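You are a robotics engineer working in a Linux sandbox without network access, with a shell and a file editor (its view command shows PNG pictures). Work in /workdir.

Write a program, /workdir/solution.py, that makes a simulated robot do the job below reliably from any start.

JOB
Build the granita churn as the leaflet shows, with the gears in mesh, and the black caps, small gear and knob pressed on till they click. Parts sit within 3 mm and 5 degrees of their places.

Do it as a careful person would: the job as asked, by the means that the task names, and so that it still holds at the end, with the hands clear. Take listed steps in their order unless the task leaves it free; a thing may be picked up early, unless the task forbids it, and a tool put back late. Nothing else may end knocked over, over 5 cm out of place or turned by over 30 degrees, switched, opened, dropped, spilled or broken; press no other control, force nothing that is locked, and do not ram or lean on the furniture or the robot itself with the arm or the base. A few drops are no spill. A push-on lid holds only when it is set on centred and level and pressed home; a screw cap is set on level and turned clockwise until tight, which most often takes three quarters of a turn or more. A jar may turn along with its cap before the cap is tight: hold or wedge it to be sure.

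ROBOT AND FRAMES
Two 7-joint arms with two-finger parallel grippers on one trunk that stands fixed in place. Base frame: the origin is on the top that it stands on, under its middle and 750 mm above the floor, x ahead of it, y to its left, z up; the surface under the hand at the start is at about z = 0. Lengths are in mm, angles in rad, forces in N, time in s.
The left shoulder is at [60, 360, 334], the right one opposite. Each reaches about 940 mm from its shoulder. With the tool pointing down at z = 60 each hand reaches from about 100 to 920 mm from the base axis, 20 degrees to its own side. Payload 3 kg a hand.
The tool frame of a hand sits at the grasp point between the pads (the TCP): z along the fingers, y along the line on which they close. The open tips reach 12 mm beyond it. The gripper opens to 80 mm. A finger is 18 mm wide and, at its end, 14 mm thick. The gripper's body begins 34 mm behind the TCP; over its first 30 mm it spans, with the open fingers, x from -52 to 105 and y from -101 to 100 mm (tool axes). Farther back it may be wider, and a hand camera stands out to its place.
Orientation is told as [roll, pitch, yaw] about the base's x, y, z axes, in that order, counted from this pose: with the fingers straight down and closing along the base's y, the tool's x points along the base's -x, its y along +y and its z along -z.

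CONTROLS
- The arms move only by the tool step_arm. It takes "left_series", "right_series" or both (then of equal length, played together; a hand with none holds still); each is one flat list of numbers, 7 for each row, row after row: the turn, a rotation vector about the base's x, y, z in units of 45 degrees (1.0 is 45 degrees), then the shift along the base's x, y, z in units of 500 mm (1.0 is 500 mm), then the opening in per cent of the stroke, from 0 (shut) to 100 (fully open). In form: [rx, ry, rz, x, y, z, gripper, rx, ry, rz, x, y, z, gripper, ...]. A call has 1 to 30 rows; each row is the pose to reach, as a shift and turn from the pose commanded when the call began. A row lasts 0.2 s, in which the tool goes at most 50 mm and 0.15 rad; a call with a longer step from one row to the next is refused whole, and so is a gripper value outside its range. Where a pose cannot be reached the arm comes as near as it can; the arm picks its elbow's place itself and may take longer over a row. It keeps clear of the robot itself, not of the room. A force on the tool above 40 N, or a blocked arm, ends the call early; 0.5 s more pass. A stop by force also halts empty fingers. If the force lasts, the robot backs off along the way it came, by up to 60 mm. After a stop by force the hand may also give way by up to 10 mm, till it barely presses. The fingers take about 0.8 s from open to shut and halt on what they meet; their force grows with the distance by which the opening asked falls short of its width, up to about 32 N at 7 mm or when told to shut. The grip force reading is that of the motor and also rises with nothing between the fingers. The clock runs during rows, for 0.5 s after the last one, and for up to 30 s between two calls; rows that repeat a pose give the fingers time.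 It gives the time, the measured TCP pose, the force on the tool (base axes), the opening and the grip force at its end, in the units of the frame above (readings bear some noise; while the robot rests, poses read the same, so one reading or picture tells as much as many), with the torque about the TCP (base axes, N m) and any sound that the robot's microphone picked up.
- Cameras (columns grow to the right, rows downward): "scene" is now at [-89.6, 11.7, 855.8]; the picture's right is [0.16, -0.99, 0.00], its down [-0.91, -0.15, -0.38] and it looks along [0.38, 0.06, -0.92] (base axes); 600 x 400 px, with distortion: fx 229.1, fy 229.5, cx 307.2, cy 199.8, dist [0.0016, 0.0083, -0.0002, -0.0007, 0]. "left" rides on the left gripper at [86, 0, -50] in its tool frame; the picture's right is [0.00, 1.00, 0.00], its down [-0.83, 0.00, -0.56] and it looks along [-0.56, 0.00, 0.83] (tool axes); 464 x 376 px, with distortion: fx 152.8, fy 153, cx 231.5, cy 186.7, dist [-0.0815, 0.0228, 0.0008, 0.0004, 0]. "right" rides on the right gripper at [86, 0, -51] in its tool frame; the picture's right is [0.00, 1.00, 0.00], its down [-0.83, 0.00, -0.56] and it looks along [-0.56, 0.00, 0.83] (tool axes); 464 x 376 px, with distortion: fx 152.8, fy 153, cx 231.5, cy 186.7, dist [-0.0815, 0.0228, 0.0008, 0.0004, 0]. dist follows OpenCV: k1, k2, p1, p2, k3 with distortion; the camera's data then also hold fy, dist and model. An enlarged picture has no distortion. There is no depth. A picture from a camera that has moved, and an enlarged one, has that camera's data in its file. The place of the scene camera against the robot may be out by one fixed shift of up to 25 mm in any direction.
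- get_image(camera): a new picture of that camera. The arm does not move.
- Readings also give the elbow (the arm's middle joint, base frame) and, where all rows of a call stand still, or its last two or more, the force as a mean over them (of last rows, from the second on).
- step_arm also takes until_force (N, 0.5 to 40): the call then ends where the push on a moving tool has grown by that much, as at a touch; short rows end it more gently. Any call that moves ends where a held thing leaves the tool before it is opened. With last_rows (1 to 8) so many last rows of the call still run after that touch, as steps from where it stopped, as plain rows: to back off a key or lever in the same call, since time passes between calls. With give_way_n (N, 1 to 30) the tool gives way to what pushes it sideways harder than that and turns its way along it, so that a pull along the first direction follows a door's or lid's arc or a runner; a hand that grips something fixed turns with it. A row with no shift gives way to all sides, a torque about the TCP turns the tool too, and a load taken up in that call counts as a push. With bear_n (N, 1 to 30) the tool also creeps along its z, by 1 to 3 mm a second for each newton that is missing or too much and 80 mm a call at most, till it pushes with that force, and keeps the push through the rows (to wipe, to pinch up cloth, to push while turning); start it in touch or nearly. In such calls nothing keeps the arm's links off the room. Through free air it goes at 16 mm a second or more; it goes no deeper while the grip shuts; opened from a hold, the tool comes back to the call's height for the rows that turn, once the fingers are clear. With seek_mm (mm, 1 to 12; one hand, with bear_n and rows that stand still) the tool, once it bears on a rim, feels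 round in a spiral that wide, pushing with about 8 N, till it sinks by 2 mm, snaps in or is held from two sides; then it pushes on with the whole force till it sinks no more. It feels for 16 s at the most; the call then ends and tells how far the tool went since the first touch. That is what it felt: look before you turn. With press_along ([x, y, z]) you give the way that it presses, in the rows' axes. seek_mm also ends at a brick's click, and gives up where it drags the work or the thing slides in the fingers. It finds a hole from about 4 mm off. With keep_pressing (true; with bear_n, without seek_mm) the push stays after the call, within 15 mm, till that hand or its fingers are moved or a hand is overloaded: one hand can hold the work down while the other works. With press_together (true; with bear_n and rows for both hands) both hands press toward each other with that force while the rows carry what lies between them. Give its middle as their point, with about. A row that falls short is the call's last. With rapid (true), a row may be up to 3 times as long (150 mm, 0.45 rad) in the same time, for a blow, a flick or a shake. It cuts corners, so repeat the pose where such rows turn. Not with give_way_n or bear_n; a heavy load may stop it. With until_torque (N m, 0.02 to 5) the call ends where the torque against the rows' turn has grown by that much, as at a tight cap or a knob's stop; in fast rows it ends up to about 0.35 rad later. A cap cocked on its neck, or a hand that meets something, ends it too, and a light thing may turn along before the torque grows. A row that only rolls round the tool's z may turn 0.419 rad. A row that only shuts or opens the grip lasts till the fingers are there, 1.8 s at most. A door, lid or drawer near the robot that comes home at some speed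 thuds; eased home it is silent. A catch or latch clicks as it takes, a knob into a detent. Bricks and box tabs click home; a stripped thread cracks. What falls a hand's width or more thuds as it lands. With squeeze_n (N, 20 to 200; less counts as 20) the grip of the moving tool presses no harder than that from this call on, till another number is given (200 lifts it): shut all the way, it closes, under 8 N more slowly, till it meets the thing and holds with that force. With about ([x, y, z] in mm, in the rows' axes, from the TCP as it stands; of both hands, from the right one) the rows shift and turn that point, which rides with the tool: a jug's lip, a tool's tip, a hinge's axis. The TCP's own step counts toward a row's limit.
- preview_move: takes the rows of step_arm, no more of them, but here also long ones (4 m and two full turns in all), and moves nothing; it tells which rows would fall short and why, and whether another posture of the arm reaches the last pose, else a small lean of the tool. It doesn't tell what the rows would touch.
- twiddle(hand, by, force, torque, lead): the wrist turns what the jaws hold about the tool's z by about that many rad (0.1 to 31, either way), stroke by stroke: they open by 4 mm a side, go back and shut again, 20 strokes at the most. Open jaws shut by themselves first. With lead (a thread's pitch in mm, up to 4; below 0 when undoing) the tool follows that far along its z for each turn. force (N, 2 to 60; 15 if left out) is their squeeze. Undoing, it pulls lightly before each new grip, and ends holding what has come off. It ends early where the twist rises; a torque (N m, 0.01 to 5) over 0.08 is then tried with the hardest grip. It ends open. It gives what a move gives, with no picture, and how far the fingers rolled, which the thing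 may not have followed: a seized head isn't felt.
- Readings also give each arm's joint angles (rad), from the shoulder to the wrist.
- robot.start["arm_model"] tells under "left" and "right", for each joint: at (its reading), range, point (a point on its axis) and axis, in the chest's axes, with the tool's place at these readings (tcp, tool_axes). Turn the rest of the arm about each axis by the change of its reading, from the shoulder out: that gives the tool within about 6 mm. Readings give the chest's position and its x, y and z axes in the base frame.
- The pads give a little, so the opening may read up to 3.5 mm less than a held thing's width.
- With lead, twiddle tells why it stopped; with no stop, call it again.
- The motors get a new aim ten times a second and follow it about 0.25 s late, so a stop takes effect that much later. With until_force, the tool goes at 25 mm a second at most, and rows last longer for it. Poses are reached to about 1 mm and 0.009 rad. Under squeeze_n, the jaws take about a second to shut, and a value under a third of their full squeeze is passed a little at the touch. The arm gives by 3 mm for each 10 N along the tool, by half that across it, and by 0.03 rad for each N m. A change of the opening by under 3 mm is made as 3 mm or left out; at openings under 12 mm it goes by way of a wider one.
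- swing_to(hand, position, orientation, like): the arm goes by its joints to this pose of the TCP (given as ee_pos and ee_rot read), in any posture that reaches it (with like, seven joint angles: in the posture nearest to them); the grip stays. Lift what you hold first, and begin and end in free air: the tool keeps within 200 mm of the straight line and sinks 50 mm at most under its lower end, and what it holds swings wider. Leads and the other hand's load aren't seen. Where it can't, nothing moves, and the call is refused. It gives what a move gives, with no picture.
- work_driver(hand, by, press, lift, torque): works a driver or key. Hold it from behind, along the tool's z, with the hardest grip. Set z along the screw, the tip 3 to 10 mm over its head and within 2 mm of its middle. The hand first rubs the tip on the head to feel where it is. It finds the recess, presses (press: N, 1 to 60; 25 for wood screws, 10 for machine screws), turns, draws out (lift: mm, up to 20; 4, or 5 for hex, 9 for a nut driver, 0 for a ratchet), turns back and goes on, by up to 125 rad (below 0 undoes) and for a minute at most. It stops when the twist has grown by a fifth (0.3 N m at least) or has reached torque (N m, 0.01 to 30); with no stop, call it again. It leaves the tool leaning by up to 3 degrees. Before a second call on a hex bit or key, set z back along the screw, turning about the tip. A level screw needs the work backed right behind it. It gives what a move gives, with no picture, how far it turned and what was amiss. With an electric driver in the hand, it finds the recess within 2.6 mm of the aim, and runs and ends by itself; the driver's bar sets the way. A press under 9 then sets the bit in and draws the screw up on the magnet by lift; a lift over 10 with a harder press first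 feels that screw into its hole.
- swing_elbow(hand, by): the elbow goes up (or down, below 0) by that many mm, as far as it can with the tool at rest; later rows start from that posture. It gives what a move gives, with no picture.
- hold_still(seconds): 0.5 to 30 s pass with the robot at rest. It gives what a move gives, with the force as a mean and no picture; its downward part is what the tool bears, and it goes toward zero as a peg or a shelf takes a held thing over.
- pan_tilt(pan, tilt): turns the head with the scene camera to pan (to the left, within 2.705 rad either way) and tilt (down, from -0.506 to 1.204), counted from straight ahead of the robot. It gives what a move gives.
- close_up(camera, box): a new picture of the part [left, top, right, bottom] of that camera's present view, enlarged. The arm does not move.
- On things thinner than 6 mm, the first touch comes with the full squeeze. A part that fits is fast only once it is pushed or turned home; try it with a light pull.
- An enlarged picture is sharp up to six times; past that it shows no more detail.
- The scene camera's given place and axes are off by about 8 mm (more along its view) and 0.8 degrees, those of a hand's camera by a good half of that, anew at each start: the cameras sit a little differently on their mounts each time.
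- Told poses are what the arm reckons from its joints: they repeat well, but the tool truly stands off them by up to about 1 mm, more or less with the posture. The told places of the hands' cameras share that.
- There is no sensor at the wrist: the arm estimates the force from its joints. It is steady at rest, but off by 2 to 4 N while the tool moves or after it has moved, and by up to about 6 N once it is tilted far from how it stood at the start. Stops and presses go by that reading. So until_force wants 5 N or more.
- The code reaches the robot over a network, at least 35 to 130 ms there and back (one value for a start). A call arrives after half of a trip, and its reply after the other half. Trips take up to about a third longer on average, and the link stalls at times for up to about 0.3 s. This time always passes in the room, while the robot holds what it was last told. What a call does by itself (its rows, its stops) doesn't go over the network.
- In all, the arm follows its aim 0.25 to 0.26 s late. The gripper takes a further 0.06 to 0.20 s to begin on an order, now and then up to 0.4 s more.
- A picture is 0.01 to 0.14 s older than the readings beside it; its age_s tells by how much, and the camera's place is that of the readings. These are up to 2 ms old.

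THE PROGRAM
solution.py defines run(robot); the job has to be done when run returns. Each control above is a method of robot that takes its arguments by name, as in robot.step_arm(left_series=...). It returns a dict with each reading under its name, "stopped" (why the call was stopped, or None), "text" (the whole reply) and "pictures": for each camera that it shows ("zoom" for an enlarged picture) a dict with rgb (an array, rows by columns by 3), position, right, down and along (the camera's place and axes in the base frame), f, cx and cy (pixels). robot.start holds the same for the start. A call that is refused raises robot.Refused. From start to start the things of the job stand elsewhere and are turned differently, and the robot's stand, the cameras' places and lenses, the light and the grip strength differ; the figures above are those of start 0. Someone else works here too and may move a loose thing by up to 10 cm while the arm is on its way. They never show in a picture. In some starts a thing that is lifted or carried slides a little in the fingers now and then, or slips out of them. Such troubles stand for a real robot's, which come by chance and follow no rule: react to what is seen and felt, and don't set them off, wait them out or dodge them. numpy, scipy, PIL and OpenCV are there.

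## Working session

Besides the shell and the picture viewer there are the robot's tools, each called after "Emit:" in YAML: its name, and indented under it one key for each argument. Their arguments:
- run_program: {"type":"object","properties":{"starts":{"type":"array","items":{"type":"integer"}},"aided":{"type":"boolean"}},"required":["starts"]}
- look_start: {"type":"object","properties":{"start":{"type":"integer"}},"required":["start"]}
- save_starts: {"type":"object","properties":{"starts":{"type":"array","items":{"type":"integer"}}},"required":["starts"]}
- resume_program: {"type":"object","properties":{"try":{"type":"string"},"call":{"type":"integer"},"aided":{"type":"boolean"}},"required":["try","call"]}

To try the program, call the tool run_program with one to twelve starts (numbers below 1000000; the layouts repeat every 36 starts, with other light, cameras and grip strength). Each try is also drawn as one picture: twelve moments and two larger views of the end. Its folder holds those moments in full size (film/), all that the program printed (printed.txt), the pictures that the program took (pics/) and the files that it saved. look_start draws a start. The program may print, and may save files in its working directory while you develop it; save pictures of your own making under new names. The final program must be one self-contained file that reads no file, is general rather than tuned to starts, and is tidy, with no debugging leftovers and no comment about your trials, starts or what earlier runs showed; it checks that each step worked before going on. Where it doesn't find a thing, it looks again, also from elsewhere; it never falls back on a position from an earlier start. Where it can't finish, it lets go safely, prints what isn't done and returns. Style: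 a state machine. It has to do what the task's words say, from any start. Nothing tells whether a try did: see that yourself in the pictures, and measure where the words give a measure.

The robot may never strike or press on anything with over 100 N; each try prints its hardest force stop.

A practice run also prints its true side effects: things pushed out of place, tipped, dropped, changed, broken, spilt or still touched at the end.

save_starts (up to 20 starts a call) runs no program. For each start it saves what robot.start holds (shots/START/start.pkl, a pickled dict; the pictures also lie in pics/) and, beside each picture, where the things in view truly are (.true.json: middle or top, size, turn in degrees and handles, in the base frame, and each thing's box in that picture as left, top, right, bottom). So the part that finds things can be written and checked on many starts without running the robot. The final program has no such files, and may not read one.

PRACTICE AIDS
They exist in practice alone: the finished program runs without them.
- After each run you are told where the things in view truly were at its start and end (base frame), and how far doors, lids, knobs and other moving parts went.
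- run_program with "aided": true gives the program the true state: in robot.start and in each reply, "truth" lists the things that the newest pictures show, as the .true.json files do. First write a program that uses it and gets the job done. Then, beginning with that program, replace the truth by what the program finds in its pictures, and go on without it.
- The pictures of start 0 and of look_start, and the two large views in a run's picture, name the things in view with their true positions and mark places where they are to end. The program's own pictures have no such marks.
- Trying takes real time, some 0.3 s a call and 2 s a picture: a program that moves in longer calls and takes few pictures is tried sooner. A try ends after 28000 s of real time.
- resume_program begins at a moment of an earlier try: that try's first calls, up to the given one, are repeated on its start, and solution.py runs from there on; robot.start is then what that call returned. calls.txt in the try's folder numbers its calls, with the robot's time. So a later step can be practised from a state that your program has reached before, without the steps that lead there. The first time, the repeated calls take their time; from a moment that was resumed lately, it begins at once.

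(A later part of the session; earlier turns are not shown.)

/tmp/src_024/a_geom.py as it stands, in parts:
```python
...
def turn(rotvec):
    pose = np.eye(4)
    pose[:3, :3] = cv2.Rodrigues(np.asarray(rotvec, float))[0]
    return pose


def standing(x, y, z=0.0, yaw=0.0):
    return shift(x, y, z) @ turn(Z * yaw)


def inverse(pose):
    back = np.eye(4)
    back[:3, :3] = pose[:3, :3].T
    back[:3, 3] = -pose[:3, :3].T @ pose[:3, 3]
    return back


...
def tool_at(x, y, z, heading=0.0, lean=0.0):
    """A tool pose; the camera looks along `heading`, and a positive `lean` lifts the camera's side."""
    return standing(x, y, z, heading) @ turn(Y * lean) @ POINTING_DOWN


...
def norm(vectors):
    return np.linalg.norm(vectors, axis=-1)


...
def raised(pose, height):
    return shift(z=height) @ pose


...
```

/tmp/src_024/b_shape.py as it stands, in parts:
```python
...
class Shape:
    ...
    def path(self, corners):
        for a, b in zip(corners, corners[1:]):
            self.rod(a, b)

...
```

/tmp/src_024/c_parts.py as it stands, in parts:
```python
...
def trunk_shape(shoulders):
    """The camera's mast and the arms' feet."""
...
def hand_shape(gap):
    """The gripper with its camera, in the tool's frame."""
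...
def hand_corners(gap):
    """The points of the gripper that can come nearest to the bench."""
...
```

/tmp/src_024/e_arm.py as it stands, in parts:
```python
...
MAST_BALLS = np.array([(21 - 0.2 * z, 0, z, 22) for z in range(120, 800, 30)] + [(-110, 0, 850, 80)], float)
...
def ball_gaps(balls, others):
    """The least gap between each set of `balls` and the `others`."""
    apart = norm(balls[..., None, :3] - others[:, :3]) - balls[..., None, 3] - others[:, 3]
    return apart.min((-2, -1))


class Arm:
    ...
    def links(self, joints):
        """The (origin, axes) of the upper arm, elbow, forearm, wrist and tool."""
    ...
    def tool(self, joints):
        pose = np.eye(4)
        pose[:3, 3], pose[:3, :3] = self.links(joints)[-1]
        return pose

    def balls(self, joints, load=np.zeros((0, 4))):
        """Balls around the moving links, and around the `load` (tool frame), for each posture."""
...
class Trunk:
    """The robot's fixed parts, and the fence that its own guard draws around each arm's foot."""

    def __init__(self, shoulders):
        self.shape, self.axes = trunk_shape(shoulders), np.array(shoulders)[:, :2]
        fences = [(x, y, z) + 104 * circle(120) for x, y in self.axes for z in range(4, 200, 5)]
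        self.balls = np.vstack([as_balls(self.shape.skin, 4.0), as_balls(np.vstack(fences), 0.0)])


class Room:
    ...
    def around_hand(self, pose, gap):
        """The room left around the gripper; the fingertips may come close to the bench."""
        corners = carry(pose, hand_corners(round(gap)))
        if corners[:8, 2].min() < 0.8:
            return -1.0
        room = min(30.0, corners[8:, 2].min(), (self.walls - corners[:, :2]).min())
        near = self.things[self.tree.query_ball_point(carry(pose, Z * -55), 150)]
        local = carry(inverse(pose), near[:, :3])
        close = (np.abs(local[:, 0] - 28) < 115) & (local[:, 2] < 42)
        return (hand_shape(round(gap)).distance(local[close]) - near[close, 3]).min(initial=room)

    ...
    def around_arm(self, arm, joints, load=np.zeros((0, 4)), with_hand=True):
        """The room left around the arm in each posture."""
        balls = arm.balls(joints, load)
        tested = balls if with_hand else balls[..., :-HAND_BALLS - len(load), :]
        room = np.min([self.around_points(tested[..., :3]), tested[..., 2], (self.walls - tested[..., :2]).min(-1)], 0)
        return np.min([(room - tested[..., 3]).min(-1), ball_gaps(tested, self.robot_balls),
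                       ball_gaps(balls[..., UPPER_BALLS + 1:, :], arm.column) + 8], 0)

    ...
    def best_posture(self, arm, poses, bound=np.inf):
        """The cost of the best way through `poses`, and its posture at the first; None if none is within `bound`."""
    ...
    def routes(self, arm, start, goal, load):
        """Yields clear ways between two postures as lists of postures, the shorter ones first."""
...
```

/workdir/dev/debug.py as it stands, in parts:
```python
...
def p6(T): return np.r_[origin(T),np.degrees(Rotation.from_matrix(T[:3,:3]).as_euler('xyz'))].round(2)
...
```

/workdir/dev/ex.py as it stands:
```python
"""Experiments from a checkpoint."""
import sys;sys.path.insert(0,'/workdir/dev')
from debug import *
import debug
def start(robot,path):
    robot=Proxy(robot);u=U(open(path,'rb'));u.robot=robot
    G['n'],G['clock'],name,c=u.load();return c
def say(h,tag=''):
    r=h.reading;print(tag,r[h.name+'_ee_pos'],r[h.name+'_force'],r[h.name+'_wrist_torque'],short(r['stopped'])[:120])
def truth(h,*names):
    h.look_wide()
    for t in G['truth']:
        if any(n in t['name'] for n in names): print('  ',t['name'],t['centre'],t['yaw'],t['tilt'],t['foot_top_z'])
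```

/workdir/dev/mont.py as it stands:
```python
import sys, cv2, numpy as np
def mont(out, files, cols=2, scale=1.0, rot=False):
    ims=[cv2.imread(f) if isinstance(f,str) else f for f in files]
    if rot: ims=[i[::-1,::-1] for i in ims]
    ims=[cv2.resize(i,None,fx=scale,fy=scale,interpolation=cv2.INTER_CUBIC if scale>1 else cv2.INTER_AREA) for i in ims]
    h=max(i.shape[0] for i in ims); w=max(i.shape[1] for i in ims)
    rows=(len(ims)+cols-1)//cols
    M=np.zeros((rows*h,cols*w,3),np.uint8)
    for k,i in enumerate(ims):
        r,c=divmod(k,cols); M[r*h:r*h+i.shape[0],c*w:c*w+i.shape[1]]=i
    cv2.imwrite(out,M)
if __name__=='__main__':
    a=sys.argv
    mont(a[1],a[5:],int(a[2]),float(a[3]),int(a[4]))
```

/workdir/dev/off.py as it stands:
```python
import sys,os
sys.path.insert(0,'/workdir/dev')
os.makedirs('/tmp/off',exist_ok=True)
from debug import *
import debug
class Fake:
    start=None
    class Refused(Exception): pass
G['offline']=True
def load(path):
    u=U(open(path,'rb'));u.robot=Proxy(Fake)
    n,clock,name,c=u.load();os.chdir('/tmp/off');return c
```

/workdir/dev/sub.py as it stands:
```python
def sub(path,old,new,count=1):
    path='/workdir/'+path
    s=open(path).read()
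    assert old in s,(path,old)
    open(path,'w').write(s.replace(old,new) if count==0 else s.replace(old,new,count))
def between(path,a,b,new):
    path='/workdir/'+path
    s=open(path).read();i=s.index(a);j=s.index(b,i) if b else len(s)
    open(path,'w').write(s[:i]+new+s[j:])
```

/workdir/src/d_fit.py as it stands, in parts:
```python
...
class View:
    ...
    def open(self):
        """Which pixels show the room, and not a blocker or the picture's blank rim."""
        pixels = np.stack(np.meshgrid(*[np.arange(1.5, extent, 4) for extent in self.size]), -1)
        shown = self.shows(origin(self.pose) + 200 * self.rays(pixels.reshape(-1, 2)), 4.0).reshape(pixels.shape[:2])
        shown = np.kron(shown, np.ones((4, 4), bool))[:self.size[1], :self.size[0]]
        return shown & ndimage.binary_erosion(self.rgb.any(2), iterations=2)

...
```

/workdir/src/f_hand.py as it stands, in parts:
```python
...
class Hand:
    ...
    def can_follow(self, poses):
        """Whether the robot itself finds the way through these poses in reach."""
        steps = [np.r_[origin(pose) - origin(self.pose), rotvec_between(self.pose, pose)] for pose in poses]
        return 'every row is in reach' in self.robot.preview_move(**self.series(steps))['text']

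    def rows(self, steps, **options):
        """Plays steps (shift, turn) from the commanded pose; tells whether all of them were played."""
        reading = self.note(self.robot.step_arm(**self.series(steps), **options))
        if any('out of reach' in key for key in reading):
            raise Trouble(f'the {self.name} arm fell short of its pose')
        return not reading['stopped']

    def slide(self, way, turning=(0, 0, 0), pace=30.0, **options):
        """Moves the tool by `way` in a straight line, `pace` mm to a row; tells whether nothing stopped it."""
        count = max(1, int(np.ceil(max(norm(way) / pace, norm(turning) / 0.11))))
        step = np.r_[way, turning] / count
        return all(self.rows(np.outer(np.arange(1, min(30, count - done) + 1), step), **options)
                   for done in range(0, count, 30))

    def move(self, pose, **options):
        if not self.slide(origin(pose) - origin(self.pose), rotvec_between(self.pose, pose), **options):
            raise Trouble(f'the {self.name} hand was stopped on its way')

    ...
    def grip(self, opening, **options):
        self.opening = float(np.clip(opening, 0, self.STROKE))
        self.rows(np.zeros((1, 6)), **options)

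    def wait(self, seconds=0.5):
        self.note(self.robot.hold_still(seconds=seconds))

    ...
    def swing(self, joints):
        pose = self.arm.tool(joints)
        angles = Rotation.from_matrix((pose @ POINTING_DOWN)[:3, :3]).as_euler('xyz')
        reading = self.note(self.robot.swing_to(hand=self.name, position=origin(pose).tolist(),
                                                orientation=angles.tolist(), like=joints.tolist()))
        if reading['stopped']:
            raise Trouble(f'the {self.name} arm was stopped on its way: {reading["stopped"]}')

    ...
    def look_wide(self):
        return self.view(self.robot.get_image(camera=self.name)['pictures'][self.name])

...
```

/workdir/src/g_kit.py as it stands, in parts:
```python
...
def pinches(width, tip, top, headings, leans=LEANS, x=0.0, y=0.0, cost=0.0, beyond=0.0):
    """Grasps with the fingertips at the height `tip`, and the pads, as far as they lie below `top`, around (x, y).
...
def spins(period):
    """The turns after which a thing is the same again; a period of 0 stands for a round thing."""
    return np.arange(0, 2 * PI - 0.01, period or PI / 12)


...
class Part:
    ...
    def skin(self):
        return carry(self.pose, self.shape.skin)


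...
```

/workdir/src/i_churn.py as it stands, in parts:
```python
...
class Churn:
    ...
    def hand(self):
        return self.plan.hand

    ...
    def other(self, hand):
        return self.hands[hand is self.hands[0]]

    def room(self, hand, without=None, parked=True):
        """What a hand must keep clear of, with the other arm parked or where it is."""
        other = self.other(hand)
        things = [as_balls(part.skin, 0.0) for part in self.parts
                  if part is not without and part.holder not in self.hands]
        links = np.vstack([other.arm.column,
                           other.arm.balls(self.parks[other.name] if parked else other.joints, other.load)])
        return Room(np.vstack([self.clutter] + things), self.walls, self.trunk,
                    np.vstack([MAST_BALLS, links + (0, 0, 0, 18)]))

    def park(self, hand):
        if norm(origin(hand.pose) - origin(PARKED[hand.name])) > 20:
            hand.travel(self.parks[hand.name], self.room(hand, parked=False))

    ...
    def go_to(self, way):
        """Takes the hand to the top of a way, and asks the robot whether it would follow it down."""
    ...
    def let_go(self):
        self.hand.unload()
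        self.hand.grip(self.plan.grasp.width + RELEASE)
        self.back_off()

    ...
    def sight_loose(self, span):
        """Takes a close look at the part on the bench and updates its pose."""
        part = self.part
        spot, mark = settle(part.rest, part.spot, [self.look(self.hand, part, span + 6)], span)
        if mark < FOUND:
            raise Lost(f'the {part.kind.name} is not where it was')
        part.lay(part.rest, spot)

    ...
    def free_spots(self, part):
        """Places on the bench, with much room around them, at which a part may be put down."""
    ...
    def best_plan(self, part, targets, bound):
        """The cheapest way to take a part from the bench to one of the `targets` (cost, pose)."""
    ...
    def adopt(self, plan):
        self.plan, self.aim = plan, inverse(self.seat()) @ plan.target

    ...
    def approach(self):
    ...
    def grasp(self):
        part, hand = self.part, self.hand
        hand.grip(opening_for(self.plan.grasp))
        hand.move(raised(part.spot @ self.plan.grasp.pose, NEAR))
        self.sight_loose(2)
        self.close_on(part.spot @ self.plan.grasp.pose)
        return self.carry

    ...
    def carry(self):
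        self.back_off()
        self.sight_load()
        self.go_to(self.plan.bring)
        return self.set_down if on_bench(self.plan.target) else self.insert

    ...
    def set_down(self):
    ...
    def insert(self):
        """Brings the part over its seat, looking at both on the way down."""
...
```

```bash
cd /workdir && ls runs/025_start2/ck | head -3; cat > dev/e1.py <<'EOF'
from ex import *
def tr(c,name):
    c.hand.look_wide()
    t=[x for x in G['truth'] if name in x['name']]
    m=(c.part.skin.min(0)+c.part.skin.max(0))/2
    t=min(t,key=lambda x:norm(np.array(x['centre'])-m))
    return f"{(np.array(t['centre'])-m).round(1)} t{t['tilt']}"
def trial(c,kind,name,grasps,tag):
    part=[p for p in c.parts if p.kind is kind][0]
    rest=part.rest;old=rest.grasps;rest.grasps=grasps
    try: plan=c.best_plan(part,[(0,part.pose)],40)
    finally: rest.grasps=old
    if not plan: print(tag,'no plan');return
    c.adopt(plan);part.local=plan.part_pose
    try:
        c.go_to(plan.fetch);c.hand.grip(80);c.sight_loose(8);c.grasp();h=c.hand;p0=h.pose
        out=[tag,h.name,round(h.gap,1)]
        h.move(raised(p0,35),pace=12);h.move(raised(p0,110),pace=25);out.append(tr(c,name))
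        h.slide((40,0,0),pace=40);h.slide((-40,40,0),pace=45);h.slide((0,-40,0),pace=40);h.wait(3);out.append(tr(c,name))
        h.move(raised(p0,30));h.slide(-Z*33,pace=3,until_force=7)
        part.lay(rest,plan.part_pose@inverse(rest.pose));c.let_go();print(*out)
    except Trouble as e:
        print(tag,'TROUBLE',e);part.lay(rest,plan.part_pose@inverse(rest.pose));c.let_go()
def run(robot):
    c=start(robot,sorted(glob.glob('/workdir/runs/025_start2/ck/*choose*'))[0])
    L=lambda l:((l,0),)
    for l in (0,-0.2,0.2,0.4):
        trial(c,BRIDGE,'bridge',pinches(30,1.4,9,[0,PI],L(l)),f'bridge lean {l}')
    for x in (-50,-85,85):
        trial(c,BRIDGE,'bridge',pinches(30,1.4,9,[0,PI],L(0),x=x),f'bridge x {x}')
    for l in (0,0.2,-0.2):
        trial(c,BRIDGE,'bridge',pinches(7.5,11.5,24,[PI/2,-PI/2],L(l),x=AXLE_X),f'axle lean {l}')
EOF
cat > solution.py <<'EOF'
import sys; sys.path.insert(0,'/workdir/dev')
from e1 import run
EOF
```

```text
0076_choose.pkl
0089_carry.pkl
0094_insert.pkl
```

Emit:
resume_program:
  try: "runs/025_start2"
  call: 76
  aided: true

```text
start 2: the program ran to its end; ended at 215 s after 109 calls; force stops 0; side effects: none; picture: runs/026_start2/film.png
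truly, at the start (base frame, mm): churn stand middle [355.0, -149.0, 82.0], turned -89.0 degrees; chiller pack middle [583.0, 131.0, 47.0], turned -162.0 degrees; chiller pack middle [252.0, 112.0, 47.0], turned -174.0 degrees; chiller pack middle [503.0, -194.0, 47.0], turned -83.0 degrees; chiller pack middle [491.0, -90.0, 47.0], turned -114.0 degrees; freezing can middle [366.0, 80.0, 53.0], turned 109.0 degrees; churn paddle middle [362.0, -325.0, 75.0], turned -174.0 degrees; can lid middle [151.0, 10.0, 14.0], turned 65.0 degrees; gear bridge middle [140.0, -188.0, 13.0], turned -116.0 degrees; large gear middle [380.0, -441.0, 13.0], turned -98.0 degrees; locking cap middle [244.0, -215.0, 9.0], turned 105.0 degrees; locking cap middle [288.0, -333.0, 9.0], turned -85.0 degrees; small gear middle [260.0, -534.0, 11.0], turned -143.0 degrees; crank knob middle [271.0, -458.0, 9.0], turned -35.0 degrees; leaflet middle [632.0, -129.0, 133.0], turned -90.0 degrees; granita pot middle [280.0, -715.0, 28.0], turned -90.0 degrees
truly, at the end (base frame, mm): churn stand middle [355.0, -149.0, 82.0], turned -89.0 degrees; chiller pack middle [583.0, 131.0, 47.0], turned -162.0 degrees; chiller pack middle [503.0, -194.0, 47.0], turned -83.0 degrees; chiller pack middle [491.0, -90.0, 47.0], turned -114.0 degrees; freezing can middle [366.0, 80.0, 53.0], turned 109.0 degrees; churn paddle middle [362.0, -325.0, 75.0], turned -174.0 degrees; can lid middle [151.0, 10.0, 14.0], turned 65.0 degrees; gear bridge middle [145.0, -182.0, 13.0], turned -114.0 degrees; large gear middle [380.0, -441.0, 13.0], turned -98.0 degrees; locking cap middle [244.0, -215.0, 9.0], turned 105.0 degrees; locking cap middle [288.0, -333.0, 9.0], turned -85.0 degrees; small gear middle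 [260.0, -534.0, 11.0], turned -143.0 degrees; crank knob middle [271.0, -458.0, 9.0], turned -35.0 degrees; oak stave middle [260.0, 314.0, 47.0], turned -90.0 degrees
bridge lean 0 TROUBLE the left arm found no clear way
bridge lean -0.2 left 29.9 [-1.5 -1.8 -0.7] t27 [-1.4 -2.1 -1. ] t27
bridge lean 0.2 no plan
bridge lean 0.4 left 29.9 [-0.7 -1.3 -2.5] t24 [-1.1 -0.5 -3.4] t24
bridge x -50 left 29.4 [-0.5  0.2 -5.6] t7 [-0.7  0.7 -5.2] t7
bridge x -85 left 29.9 [ -0.4   0.4 -11.3] t8 [  0.2   0.4 -11.9] t8
bridge x 85 no plan
axle lean 0 no plan
axle lean 0.2 no plan
axle lean -0.2 no plan
```

```bash
cd /workdir && grep -E "REFUSED|swing" runs/026_start2/log.txt | head -12 | cut -c1-330; grep -E "REFUSED" runs/025_start*/log.txt | cut -c1-330
```

```text
  87.2    swing r   -> [403.0, -373.0, 504.4] F [-0.3, -0.5, 1.6] gap 80.1  
  89.0    swing r   -> [280.1, -560.2, 600.1] F [1.7, -0.2, -1.1] gap 80.1  
  92.0    swing l   -> [489.6, 151.2, 427.7] F [-2.4, 0.4, -2.2] gap 80.1  
  92.0    REFUSED swing_to it found no way there; nothing moved [ 140. -189.  143.] [ 1.35  0.3   0.07  2.21 -0.04  0.63 -0.57]
  92.0    REFUSED swing_to it found no way there; nothing moved [ 140. -189.  143.] [ 1.35  0.3   0.07  2.21 -0.04  0.63 -0.57]
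  93.7    swing l   -> [472.6, 44.7, 392.7] F [0.9, -1.3, -1.3] gap 80.1  
  93.7    REFUSED swing_to it found no way there; nothing moved [ 140. -189.  143.] [ 1.35  0.3   0.07  2.21 -0.04  0.63 -0.57]
  93.7    REFUSED swing_to it found no way there; nothing moved [ 140. -189.  143.] [ 1.35  0.3   0.07  2.21 -0.04  0.63 -0.57]
  95.3    swing l   -> [427.4, -57.7, 354.9] F [0.9, -0.8, -0.9] gap 80.1  
  95.3    REFUSED swing_to it found no way there; nothing moved [ 140. -189.  143.] [ 1.35  0.3   0.07  2.21 -0.04  0.63 -0.57]
  99.7    swing l   -> [140.3, -187.9, 144.2] F [0.7, -0.6, -0.3] gap 38.7  
 128.8    swing l   -> [180.5, -152.3, 131.1] F [0.6, -1.8, -0.1] gap 38.7  
runs/025_start1/log.txt: 162.2    REFUSED swing_to it found no way there; nothing moved [113. 183. 226.] [1.25 0.11 0.15 2.27 0.56 0.74 1.42]
runs/025_start1/log.txt: 162.2    REFUSED swing_to it found no way there; nothing moved [113. 183. 226.] [1.25 0.11 0.15 2.27 0.56 0.74 1.42]
runs/025_start1/log.txt: 164.5    REFUSED swing_to it found no way there; nothing moved [113. 183. 226.] [1.25 0.11 0.15 2.27 0.56 0.74 1.42]
runs/025_start1/log.txt: 164.5    REFUSED swing_to it found no way there; nothing moved [113. 183. 226.] [1.25 0.11 0.15 2.27 0.56 0.74 1.42]
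runs/025_start1/log.txt: 166.3    REFUSED swing_to it found no way there; nothing moved [113. 183. 226.] [1.25 0.11 0.15 2.27 0.56 0.74 1.42]
runs/025_start1/log.txt: 269.8    REFUSED swing_to it found no way there; nothing moved [113. 183. 226.] [1.25 0.11 0.15 2.27 0.56 0.74 1.42]
runs/025_start1/log.txt: 269.8    REFUSED swing_to it found no way there; nothing moved [113. 183. 226.] [1.25 0.11 0.15 2.27 0.56 0.74 1.42]
runs/025_start1/log.txt: 271.4    REFUSED swing_to it found no way there; nothing moved [113. 183. 226.] [1.25 0.11 0.15 2.27 0.56 0.74 1.42]
runs/025_start1/log.txt: 271.4    REFUSED swing_to it found no way there; nothing moved [113. 183. 226.] [1.25 0.11 0.15 2.27 0.56 0.74 1.42]
runs/025_start1/log.txt: 272.8    REFUSED swing_to it found no way there; nothing moved [113. 183. 226.] [1.25 0.11 0.15 2.27 0.56 0.74 1.42]
```

```bash
cd /workdir && grep -m3 swing runs/026_start2/calls.txt | cut -c1-400; cat > /tmp/t.py <<'EOF'
import sys;sys.path.insert(0,'/workdir/dev')
from off import *
c=load('/workdir/runs/025_start2/ck/0076_choose.pkl')
R,L=c.hands
for h,q in ((L,[1.35,0.3,0.07,2.21,-0.04,0.63,-0.57]),(R,[1.25,0.11,0.15,2.27,0.56,0.74,1.42])):
    T=h.arm.tool(np.array(q));print(p6(T@POINTING_DOWN))
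    P=carry(T,hand_shape(80).skin if False else hand_corners(80))
    for ax in c.trunk.axes:
        d=norm(P[:,:2]-ax);print(' base',ax,d.min().round(),P[d.argmin()])
    o=c.other(h);B=h.arm.balls(np.array(q));O=np.vstack([o.arm.column,o.arm.balls(c.parks[o.name])])
    print(' other',ball_gaps(B,O),' mast',ball_gaps(B,MAST_BALLS),c.parks[o.name])
EOF
python3 /tmp/t.py
```

```text
3 4.1 s swing_to
4 6.0 s swing_to
5 7.6 s swing_to
[ 143.06 -187.75  143.94    0.22   -0.03 -115.69]
 base [  60 -360] 140.0 [ 105.05 -227.14  187.9 ]
 base [ 60 360] 457.0 [175.65 -82.43 215.82]
 other 51.36396886131169  mast 67.046272845347 [-0.57 -0.71 -0.09  2.01 -0.06  1.83 -0.66]
[111.78 181.33 222.29  -0.23  22.69 -25.02]
 base [  60 -360] 436.0 [102.65  74.35 261.45]
 base [ 60 360] 130.0 [156.05 272.35 275.38]
 other 39.064520179153874  mast 97.30959600925252 [-0.42 -0.83 -0.07  2.02 -0.05  1.95 -0.49]
```

```bash
cd /workdir && cat > dev/e2.py <<'EOF'
from ex import *
def run(robot):
    c=start(robot,sorted(glob.glob('/workdir/runs/025_start2/ck/*choose*'))[0])
    rng=np.random.default_rng(0);out=[]
    for h in c.hands[::-1]:
        s=h.arm.side;s=np.sign(h.arm.shoulder[1])
        c.park(c.other(h));room=c.room(h);n=0
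        while n<110:
            pose=tool_at(rng.uniform(70,260),-s*rng.uniform(-50,290),rng.uniform(130,260),rng.uniform(-PI,PI),rng.choice([0,0,.3,-.3,.8]))
            if room.around_hand(pose,80)<12: continue
            f=room.best_posture(h.arm,[pose],4.0)
            if not f or room.around_arm(h.arm,f[1])<10: continue
            ways=next(room.routes(h.arm,h.joints,f[1],h.load),None)
            if not ways: continue
            n+=1;q0=h.joints;ok=True
            try:
                for q in ways: q0=h.joints;h.swing(q)
            except c.robot.Refused: ok=False
            pv=h.can_follow([h.arm.tool(x) for x in np.linspace(q0,q,6)[1:]]) if not ok else True
            out.append((h.name,ok,q0,q,h.joints,pv))
    pickle.dump(out,open('sw.pkl','wb'));print(sum(o[1] for o in out),len(out))
EOF
sed -i 's/from e1/from e2/' solution.py
```

```text
(no output)
```

Emit:
resume_program:
  try: "runs/025_start2"
  call: 76
  aided: true

```text
start 2: the program ran to its end; ended at 931 s after 284 calls; force stops 0; side effects: none; picture: runs/027_start2/film.png
truly, at the start (base frame, mm): churn stand middle [355.0, -149.0, 82.0], turned -89.0 degrees; chiller pack middle [583.0, 131.0, 47.0], turned -162.0 degrees; chiller pack middle [252.0, 112.0, 47.0], turned -174.0 degrees; chiller pack middle [503.0, -194.0, 47.0], turned -83.0 degrees; chiller pack middle [491.0, -90.0, 47.0], turned -114.0 degrees; freezing can middle [366.0, 80.0, 53.0], turned 109.0 degrees; churn paddle middle [362.0, -325.0, 75.0], turned -174.0 degrees; can lid middle [151.0, 10.0, 14.0], turned 65.0 degrees; gear bridge middle [140.0, -188.0, 13.0], turned -116.0 degrees; large gear middle [380.0, -441.0, 13.0], turned -98.0 degrees; locking cap middle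 [244.0, -215.0, 9.0], turned 105.0 degrees; locking cap middle [288.0, -333.0, 9.0], turned -85.0 degrees; small gear middle [260.0, -534.0, 11.0], turned -143.0 degrees; crank knob middle [271.0, -458.0, 9.0], turned -35.0 degrees; leaflet middle [632.0, -129.0, 133.0], turned -90.0 degrees; granita pot middle [280.0, -715.0, 28.0], turned -90.0 degrees
truly, at the end (base frame, mm): churn stand middle [355.0, -149.0, 82.0], turned -89.0 degrees; chiller pack middle [583.0, 131.0, 47.0], turned -162.0 degrees; chiller pack middle [252.0, 112.0, 47.0], turned -174.0 degrees; chiller pack middle [503.0, -194.0, 47.0], turned -83.0 degrees; chiller pack middle [491.0, -90.0, 47.0], turned -114.0 degrees; freezing can middle [366.0, 80.0, 53.0], turned 109.0 degrees; churn paddle middle [362.0, -325.0, 75.0], turned -174.0 degrees; can lid middle [151.0, 10.0, 14.0], turned 65.0 degrees; gear bridge middle [140.0, -188.0, 13.0], turned -116.0 degrees; large gear middle [380.0, -441.0, 13.0], turned -98.0 degrees; locking cap middle [244.0, -215.0, 9.0], turned 105.0 degrees; locking cap middle [288.0, -333.0, 9.0], turned -85.0 degrees; small gear middle [260.0, -534.0, 11.0], turned -143.0 degrees; crank knob middle [271.0, -458.0, 9.0], turned -35.0 degrees; oak stave middle [260.0, 314.0, 47.0], turned -90.0 degrees; oak stave middle [300.0, 314.0, 47.0], turned -90.0 degrees
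205 220
```

```bash
cd /workdir && cat > /tmp/t.py <<'EOF'
import sys;sys.path.insert(0,'/workdir/dev')
from off import *
c=load('/workdir/runs/025_start2/ck/0076_choose.pkl')
out=pickle.load(open('/workdir/runs/027_start2/sw.pkl','rb'))
H={h.name:h for h in c.hands};rows=[]
for n,ok,q0,q,q1,pv in out:
    h=H[n];o=c.other(h);T=h.arm.tool(q);B=h.arm.balls(q)
    col=o.arm.column;links=o.arm.balls(c.parks[o.name])
    ax=o.arm.shoulder
    lk=h.arm.links(q);wrist=lk[2][0];fl=carry(T,-Z*207)
    P=carry(T,hand_corners(80))
    f=[ball_gaps(B,col),ball_gaps(B,links),ball_gaps(B,MAST_BALLS),norm(wrist-ax),norm(fl-ax),norm(P[:,:2]-ax[:2]).min(),norm(B[:,:2]).min()]
    rows.append((ok,pv,n[0],np.round(f),p6(T@POINTING_DOWN).round(),q.round(2),np.abs(q-q1).max().round(2)))
print('ok pv hand [col links mast wrist-sh flange-sh hand-axis ball-mastaxis]')
for r in rows:
    if not r[0]: print(*r[:6])
F=np.array([r[3] for r in rows if r[0]]);print('accepted min',F.min(0),'5%',np.percentile(F,5,0))
print('dev',np.sort([r[6] for r in rows if r[0]])[-8:])
EOF
python3 /tmp/t.py
```

```text
ok pv hand [col links mast wrist-sh flange-sh hand-axis ball-mastaxis]
False False l [ 41.  94. 102. 274. 210. 114.  97.] [ 131. -152.  174.    0.   17.  -39.] [1.28 0.25 0.1  2.15 0.2  0.99 0.57]
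False False l [ 56. 116.  73. 344. 274. 150.  65.] [ 165. -130.  232.   -0.   -0.  -31.] [ 1.09 -0.    0.27  2.35  0.    0.79  0.82]
False False l [ 31. 106.  86. 303. 237. 118.  73.] [ 107. -146.  208.   -0.  -17.  166.] [ 1.3   0.12  0.11  2.25  0.33  0.92 -2.2 ]
False False l [ 43.  77.  23. 317. 314. 137.  42.] [  86. -191.  233.    0.   46.  108.] [ 1.16  0.08  0.27  2.34 -2.04  0.15 -1.  ]
False False l [ 52.  83.  78. 269. 193. 133.  77.] [ 138. -130.  159.    0.  -17.  100.] [ 1.3   0.25  0.11  2.17 -0.03  1.01 -3.11]
False False l [ 64. 114. 171. 256. 206. 141. 183.] [ 237. -254.  136.    0.    0. -109.] [ 0.95  0.55  0.37  1.86 -0.28  0.77 -0.43]
False False l [ 33.  83.  63. 339. 267. 131.  51.] [ 143. -142.  258.    0.    0.  -26.] [ 1.88 -0.02 -0.48  2.3  -0.01  0.86  0.97]
False True r [ 55.  85.  38. 288. 203. 186.  50.] [126. 105. 136.   0.  17. 111.] [ 1.06  0.25  0.41  2.3  -0.29  0.91 -0.26]
False True r [ 50.  93. 140. 246. 190. 161. 144.] [242. 206. 194.   0.  17. 124.] [ 1.26  0.41  0.06  1.85 -0.28  1.1  -0.69]
False False r [ 46.  70.  39. 282. 200. 122.  59.] [ 70. 165. 169.   0.   0.  46.] [ 0.37  0.48  1.19  2.27 -0.65  0.79  1.19]
False False r [ 43.  95.  47. 298. 214. 119.  49.] [ 110.  163.  195.    0.   -0. -113.] [ 0.71  0.18  0.77  2.29 -0.19  0.73 -2.71]
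False False r [ 35.  66.  32. 280. 195. 113.  40.] [ 75. 174. 183.   0.   0. 142.] [ 0.67  0.27  0.87  2.26 -0.31  0.73 -0.71]
False False r [ 36. 120.  82. 287. 215. 106.  83.] [ 164.  178.  178.    0.   -0. -163.] [ 1.27  0.22  0.11  2.22 -0.04  0.7  -2.02]
False False r [ 36. 111. 120. 297. 256. 131. 105.] [156. 219. 250.   0. -17. 145.] [ 1.18  0.17  0.18  2.12  0.36  0.77 -1.43]
False False r [ 29.  92. 104. 292. 225. 124.  89.] [ 136.  148.  236.   -0.  -17. -130.] [ 1.28  0.16  0.1   2.09  0.14  1.16 -2.71]
accepted min [ 31.  56.  12. 253. 198. 107.  27.] 5% [ 54.2 105.2  23.2 287.6 225.2 132.2  42. ]
dev [0.15 0.15 0.16 0.16 0.17 0.19 0.23 0.26]
```

```bash
cd /workdir && cat > /tmp/t.py <<'EOF'
import sys;sys.path.insert(0,'/workdir/dev')
from off import *
c=load('/workdir/runs/025_start2/ck/0076_choose.pkl')
out=pickle.load(open('/workdir/runs/027_start2/sw.pkl','rb'))
H={h.name:h for h in c.hands};rows=[]
def seg(a,b,n=30): return np.linspace(a,b,n)
def sd(A,B): return norm(A[:,None]-B).min()
def feats(h,q):
    o=c.other(h);ax=o.arm.shoulder;T=h.arm.tool(q);lk=h.arm.links(q);ol=o.arm.links(c.parks[o.name])
    col=seg(ax*(1,1,0),ax);up=seg(ax,ol[1][0])
    P=carry(T,hand_corners(80));fl=carry(T,-Z*207)
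    own=[seg(lk[1][0],lk[2][0]),seg(lk[2][0],fl),seg(fl,carry(T,-Z*100)),P]
    return [sd(a,b) for b in (col,up) for a in own]
for n,ok,q0,q,q1,pv in out:
    h=H[n];f=np.min([feats(h,x) for x in ([q1] if ok else np.linspace(q0,q,8)[1:])],0)
    rows.append((ok,pv,n[0],np.round(f)))
print('col: fore wrist hand corners | upper: ...')
for r in rows:
    if not r[0]: print(*r)
F=np.array([r[3] for r in rows if r[0]]);print(np.sort(F,0)[:6])
print(feats(H['left'],np.array([1.35,0.3,0.07,2.21,-0.04,0.63,-0.57])),feats(H['right'],np.array([1.25,0.11,0.15,2.27,0.56,0.74,1.42])))
EOF
python3 /tmp/t.py; grep preview runs/027_start2/log.txt | cut -c1-330 | head -5
```

```text
col: fore wrist hand corners | upper: ...
False False l [263. 197. 197. 114. 260. 197. 197. 164.]
False False l [271. 210. 205. 141. 262. 205. 205. 155.]
False False l [303. 237. 220. 118. 282. 227. 221. 138.]
False False l [317. 312. 238. 137. 297. 291. 239. 136.]
False False l [269. 193. 193. 133. 260. 191. 191. 192.]
False False l [256. 205. 204. 141. 256. 205. 204. 178.]
False False l [324. 248. 232. 130. 298. 227. 227. 133.]
False True r [288. 203. 203. 186. 283. 202. 202. 222.]
False True r [246. 190. 190. 161. 244. 190. 190. 175.]
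False False r [280. 195. 195. 122. 274. 187. 187. 163.]
False False r [298. 214. 203. 116. 284. 202. 201. 137.]
False False r [280. 195. 187. 111. 266. 179. 179. 150.]
False False r [287. 215. 209. 106. 282. 213. 209. 150.]
False False r [297. 256. 199. 131. 283. 249. 199. 133.]
False False r [292. 225. 210. 123. 272. 217. 210. 136.]
[[252. 197. 194. 106. 251. 189. 189. 122.]
 [255. 203. 196. 109. 253. 197. 194. 125.]
 [258. 205. 199. 110. 255. 201. 199. 126.]
 [268. 206. 202. 111. 261. 203. 201. 138.]
 [268. 207. 203. 117. 264. 205. 202. 138.]
 [271. 210. 205. 120. 267. 206. 203. 142.]]
[np.float64(270.27199532350096), np.float64(192.08876992879283), np.float64(191.29916556445207), np.float64(140.30507548297263), np.float64(266.57729908690555), np.float64(190.8647352848884), np.float64(190.8647352848884), np.float64(169.6002199799632)] [np.float64(307.44355482260414), np.float64(258.04283616134563), np.float64(213.18071973626644), np.float64(130.03433297345427), np.float64(293.54380608773107), np.float64(253.62031707510994), np.float64(214.04713689670476), np.float64(130.42837112768024)]
 123.9    preview left hand would fall short: row 5 (row 5: the arm would meet the other arm; short by 3.0 mm and 0.087 rad; no clear posture reaches the last pose from here; it does with the tool turned by [-0.192, 0.157, 0.07] rad about the base axes)
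 150.4    preview left hand would fall short: row 5 (row 5: the arm would meet the other arm; short by 28.0 mm and 0.541 rad; no clear posture reaches the last pose from here; it does with the tool turned by [-0.227, 0.14, 0.0] rad about the base axes)
 196.3    preview left hand would fall short: row 5 (row 5: the arm would meet the other arm; short by 35.0 mm and 0.314 rad; no clear posture reaches the last pose from here; it does with the tool turned by [-0.244, 0.052, 0.07] rad about the base axes)
 224.8    preview left hand would fall short: row 5 (row 5: the arm would meet the other arm; short by 19.0 mm and 0.105 rad; no clear posture reaches the last pose from here; it does with the tool turned by [-0.244, -0.087, 0.0] rad about the base axes)
 275.5    preview left hand would fall short: row 5 (row 5: the arm would meet the other arm; short by 15.0 mm and 0.052 rad; no clear posture reaches the last pose from here; it does with the tool turned by [-0.157, -0.209, -0.052] rad about the base axes)
```

```bash
cd /workdir && python3 - <<'EOF'
import sys;sys.path.insert(0,'dev')
from sub import *
sub('src/e_arm.py','''    """The robot's fixed parts, and the fence that its own guard draws around each arm's foot."""

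    def __init__(self, shoulders):
        self.shape, self.axes = trunk_shape(shoulders), np.array(shoulders)[:, :2]
''','''    """The robot's fixed parts, and the fences that its own guard draws around each arm's foot and shoulder."""

    SHOULDER_FENCE = 135.0

    def __init__(self, shoulders):
        self.shape, self.shoulders, self.axes = trunk_shape(shoulders), np.array(shoulders), np.array(shoulders)[:, :2]
''')
sub('src/e_arm.py','''        room = min(30.0, corners[8:, 2].min(), (self.walls - corners[:, :2]).min())
''','''        room = min(30.0, corners[8:, 2].min(), (self.walls - corners[:, :2]).min(),
                   norm(corners[:, None] - self.trunk.shoulders).min() - Trunk.SHOULDER_FENCE)
''')
sub('src/i_churn.py','''                    np.vstack([MAST_BALLS, links + (0, 0, 0, 18)]))''','''                    np.vstack([MAST_BALLS, links + (0, 0, 0, 18), (*other.arm.shoulder, Trunk.SHOULDER_FENCE)]))''')
s=open('dev/e1.py').read()
s=s[:s.index("    for l in (0,-0.2")]+'''    for kind,name,w,tip,top,hs,y,ls in ((LID,'can lid',27,17,27,[0],0,(0,.2,-.4,.6)),(CAP,'locking cap',19,4,16,[0],0,(0,.2,-.2,.4,-.4,.6,.9,-.55)),
        (SMALL_GEAR,'small gear',16.5,13.2,20.5,[0],0,(0,.2,-.2,.4,-.4,.6,.9)),(LARGE_GEAR,'large gear',50.5,1.6,11,BETWEEN_TEETH,0,(0,.2,-.2,.4,-.4,.9)),
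        (PADDLE,'paddle',10,110,134,[0,PI/4],0,(.2,-.4,.6)),(CAN,'freezing can',3.6,95.7,105,[0,PI],40.6,(.2,-.4)),(BRIDGE,'bridge',30,1.4,9,[0,PI],0,(.1,-.1))):
        for l in ls: trial(c,kind,name,pinches(w,tip,top,hs,L(l),y=y),f'{name} lean {l}')
'''
open('dev/e1.py','w').write(s)
EOF
sed -i 's/from e2/from e1/' solution.py
```

```text
(no output)
```

Emit:
resume_program:
  try: "runs/025_start2"
  call: 76
  aided: true

```text
start 2: the program ran to its end; ended at 590 s after 383 calls; force stops 0; side effects: none; picture: runs/028_start2/film.png
truly, at the start (base frame, mm): churn stand middle [355.0, -149.0, 82.0], turned -89.0 degrees; chiller pack middle [583.0, 131.0, 47.0], turned -162.0 degrees; chiller pack middle [252.0, 112.0, 47.0], turned -174.0 degrees; chiller pack middle [503.0, -194.0, 47.0], turned -83.0 degrees; chiller pack middle [491.0, -90.0, 47.0], turned -114.0 degrees; freezing can middle [366.0, 80.0, 53.0], turned 109.0 degrees; churn paddle middle [362.0, -325.0, 75.0], turned -174.0 degrees; can lid middle [151.0, 10.0, 14.0], turned 65.0 degrees; gear bridge middle [140.0, -188.0, 13.0], turned -116.0 degrees; large gear middle [380.0, -441.0, 13.0], turned -98.0 degrees; locking cap middle [244.0, -215.0, 9.0], turned 105.0 degrees; locking cap middle [288.0, -333.0, 9.0], turned -85.0 degrees; small gear middle [260.0, -534.0, 11.0], turned -143.0 degrees; crank knob middle [271.0, -458.0, 9.0], turned -35.0 degrees; leaflet middle [632.0, -129.0, 133.0], turned -90.0 degrees; granita pot middle [280.0, -715.0, 28.0], turned -90.0 degrees
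truly, at the end (base frame, mm): churn stand middle [355.0, -149.0, 82.0], turned -89.0 degrees; chiller pack middle [583.0, 131.0, 47.0], turned -162.0 degrees; chiller pack middle [252.0, 112.0, 47.0], turned -174.0 degrees; chiller pack middle [503.0, -194.0, 47.0], turned -83.0 degrees; chiller pack middle [491.0, -90.0, 47.0], turned -114.0 degrees; freezing can middle [366.0, 81.0, 53.0], turned 107.0 degrees; churn paddle middle [361.0, -326.0, 75.0], turned -174.0 degrees; can lid middle [151.0, 10.0, 14.0], turned 65.0 degrees; gear bridge middle [140.0, -188.0, 13.0], turned -116.0 degrees; large gear middle [378.0, -443.0, 13.0], turned -99.0 degrees; locking cap middle [244.0, -215.0, 9.0], turned 105.0 degrees; locking cap middle [288.0, -333.0, 9.0], turned -85.0 degrees; small gear middle [192.0, -599.0, 11.0], turned -119.0 degrees; crank knob middle [271.0, -458.0, 9.0], turned -35.0 degrees
can lid lean 0 no plan
can lid lean 0.2 no plan
can lid lean -0.4 no plan
can lid lean 0.6 no plan
locking cap lean 0 no plan
locking cap lean 0.2 no plan
locking cap lean -0.2 no plan
locking cap lean 0.4 no plan
locking cap lean -0.4 TROUBLE the right arm found no clear way
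locking cap lean 0.6 no plan
locking cap lean 0.9 no plan
locking cap lean -0.55 no plan
small gear lean 0 no plan
small gear lean 0.2 right 15.9 [-0.6  1.1 -0.1] t1 [0.4 0.7 0.1] t1
small gear lean -0.2 right 15.6 [-0.3  0.4 -0.4] t1 [-0.9 -0.2 -0.4] t1
small gear lean 0.4 TROUBLE the small gear is not where it was
small gear lean -0.4 TROUBLE the small gear is not where it was
small gear lean 0.6 no plan
small gear lean 0.9 no plan
large gear lean 0 right 50.2 [-0.3  0.  -0.1] t0 [-0.8  0.  -0.3] t0
large gear lean 0.2 right 50.2 [-1.4 -0.2 -0. ] t0 [-1.3  0.2 -0. ] t0
large gear lean -0.2 right 50.2 [-0.4  0.2  0.4] t0 [-0.5 -0.3 -0.6] t0
large gear lean 0.4 right 50.2 [-0.5 -0.1  0.1] t0 [-1.   0.4  0.2] t0
large gear lean -0.4 right 50.2 [-0.6  0.2  0.5] t0 [-0.6  0.9  0.6] t0
large gear lean 0.9 right 49.9 [ 0.  -0.2 -0.4] t0 [-0.1  0.2 -0.6] t0
paddle lean 0.2 left 9.6 [-0.6 -0.1  0.2] t0 [-1.2 -0.4  0.6] t0
paddle lean -0.4 right 9.6 [-0.5  0.7 -0.5] t0 [-0.1  0.3  0.5] t0
paddle lean 0.6 left 9.6 [ 0.2 -0.4 -0.3] t0 [ 0.4 -0.2 -0.2] t0
freezing can lean 0.2 left 3.6 [ 1.   0.6 -0.7] t1 [ 0.5  1.  -1.3] t2
freezing can lean -0.4 right 3.6 [-2.6  0.7 -0.8] t1 [-2.3  0.4 -0.7] t1
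bridge lean 0.1 TROUBLE the right arm cannot reach down as planned
bridge lean -0.1 left 29.9 [-1.6 -2.7 -2.6] t27 [-1.6 -2.1 -2.1] t27
```

```bash
cd /workdir && ls runs/028_start2/dbg | tail -5; ls runs/028_start2/pics | tail -12; python3 dev/mont.py /tmp/a.png 3 1 1 $(ls runs/028_start2/pics/*.png | tail -4)
```

```text
0523.3_040_grasp.jpg
0527.2_041_grasp.jpg
0564.8_042_grasp.jpg
0567.6_043_grasp.jpg
0571.8_044_grasp.jpg
468_right.json
468_right.png
487_zoom.json
487_zoom.png
490_zoom.json
490_zoom.png
494_zoom.json
494_zoom.png
497_left.json
497_left.png
503_left.json
503_left.png
```

View /tmp/a.png

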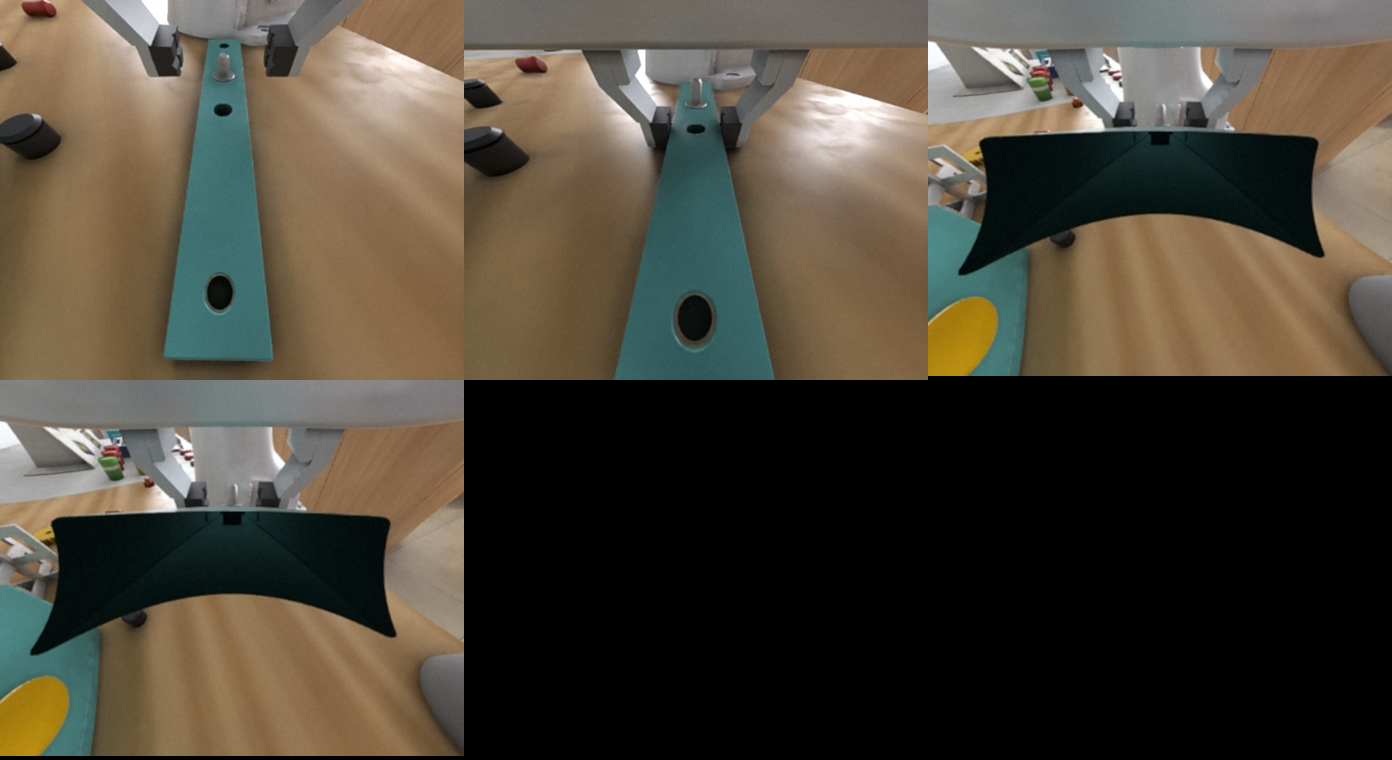

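```bash
cd /workdir && python3 - <<'EOF'
s=open('dev/e1.py').read()
s=s[:s.index("    for kind,name,w,tip")]+'''    part=[p for p in c.parts if p.kind is BRIDGE][0]
    old=part.rest.grasps;part.rest.grasps=pinches(30,1.4,9,[0,PI],L(0),x=2)
    plan=c.best_plan(part,[(0,s@turn(Z*a)) for s in c.free_spots(part) for a in spins(PI/8)],30);part.rest.grasps=old
    print('relocate',p6(plan.target));c.adopt(plan);part.local=plan.part_pose
    c.approach();c.grasp();c.carry();print(tr(c,'bridge'));c.set_down()
    def low(g,d): return [x._replace(pose=raised(x.pose,d)) for x in g]
    for tip,l,x in ((1.4,0,0),(2.6,0,0),(3.8,0,0),(1.4,0,5),(2.6,0,5),(1.4,0,-10),(1.4,0,15),(1.4,-.1,0),(1.4,.1,0),(1.4,-.1,5),(1.4,.2,5),(1.4,.4,5),(1.4,0,85)):
        trial(c,BRIDGE,'bridge',pinches(30,tip,9,[0,PI],L(l),x=x),f'bridge tip {tip} lean {l} x {x}')
    for l in (0,0.2,-0.2):
        trial(c,BRIDGE,'bridge',pinches(7,11.5,24,[PI/2,-PI/2],L(l),x=AXLE_X),f'axle lean {l}')
    for kind,name,w,tip,top,hs,y,ls in ((LID,'can lid',27,17,27,spins(0),0,(.2,-.4,.6)),(CAP,'locking cap',19,4,16,spins(0),0,(.2,-.2,.4,-.4,.6,.9)),
        (SMALL_GEAR,'small gear',16.5,13.2,20.5,spins(0),0,(0,.4,-.4,.6,.9))):
        for l in ls: trial(c,kind,name,pinches(w,tip,top,hs,L(l),y=y),f'{name} lean {l}')
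'''
s=s.replace("out=[tag,h.name,round(h.gap,1)]","out=[tag,h.name,round(h.gap,1),'cam side',np.sign(part.pose[:3,0]@h.pose[:3,0]),'z',round(h.pose[2,3],1)]")
s=s.replace("print(tag,'TROUBLE',e);part.lay(rest,plan.part_pose@inverse(rest.pose));c.let_go()","""print(tag,'TROUBLE',e);part.lay(rest,plan.part_pose@inverse(rest.pose));c.let_go()
        t=[x for x in G['truth'] if name in x['name']]
        if isinstance(e,Lost) and t: part.lay(rest,standing(*t[0]['centre'][:2],0,np.radians(t[0]['yaw'])))""")
open('dev/e1.py','w').write(s)
EOF
```

```text
(no output)
```

Emit:
resume_program:
  try: "runs/025_start2"
  call: 76
  aided: true

```text
start 2: the program crashed; ended at 85 s after 0 calls; force stops 0; side effects: none; picture: runs/029_start2/film.png
truly, at the start (base frame, mm): churn stand middle [355.0, -149.0, 82.0], turned -89.0 degrees; chiller pack middle [583.0, 131.0, 47.0], turned -162.0 degrees; chiller pack middle [252.0, 112.0, 47.0], turned -174.0 degrees; chiller pack middle [503.0, -194.0, 47.0], turned -83.0 degrees; chiller pack middle [491.0, -90.0, 47.0], turned -114.0 degrees; freezing can middle [366.0, 80.0, 53.0], turned 109.0 degrees; churn paddle middle [362.0, -325.0, 75.0], turned -174.0 degrees; can lid middle [151.0, 10.0, 14.0], turned 65.0 degrees; gear bridge middle [140.0, -188.0, 13.0], turned -116.0 degrees; large gear middle [380.0, -441.0, 13.0], turned -98.0 degrees; locking cap middle [244.0, -215.0, 9.0], turned 105.0 degrees; locking cap middle [288.0, -333.0, 9.0], turned -85.0 degrees; small gear middle [260.0, -534.0, 11.0], turned -143.0 degrees; crank knob middle [271.0, -458.0, 9.0], turned -35.0 degrees; leaflet middle [632.0, -129.0, 133.0], turned -90.0 degrees; granita pot middle [280.0, -715.0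, 28.0], turned -90.0 degrees
truly, at the end (base frame, mm): churn stand middle [355.0, -149.0, 82.0], turned -89.0 degrees; chiller pack middle [583.0, 131.0, 47.0], turned -162.0 degrees; chiller pack middle [252.0, 112.0, 47.0], turned -174.0 degrees; chiller pack middle [503.0, -194.0, 47.0], turned -83.0 degrees; chiller pack middle [491.0, -90.0, 47.0], turned -114.0 degrees; freezing can middle [366.0, 80.0, 53.0], turned 109.0 degrees; churn paddle middle [362.0, -325.0, 75.0], turned -174.0 degrees; can lid middle [151.0, 10.0, 14.0], turned 65.0 degrees; gear bridge middle [140.0, -188.0, 13.0], turned -116.0 degrees; large gear middle [380.0, -441.0, 13.0], turned -98.0 degrees; locking cap middle [244.0, -215.0, 9.0], turned 105.0 degrees; locking cap middle [288.0, -333.0, 9.0], turned -85.0 degrees; small gear middle [260.0, -534.0, 11.0], turned -143.0 degrees; crank knob middle [271.0, -458.0, 9.0], turned -35.0 degrees; leaflet middle [632.0, -129.0, 133.0], turned -90.0 degrees
Traceback (most recent call last):
  File "/workdir/dev/e1.py", line 31, in run
    plan=c.best_plan(part,[(0,s@turn(Z*a)) for s in c.free_spots(part) for a in spins(PI/8)],30);part.rest.grasps=old
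  File "/workdir/src/i_churn.py", line 303, in best_plan
    left = bound - change - min(cost for cost, _ in places)
                            ~~~^^^^^^^^^^^^^^^^^^^^^^^^^^^^
ValueError: min() iterable argument is empty
```

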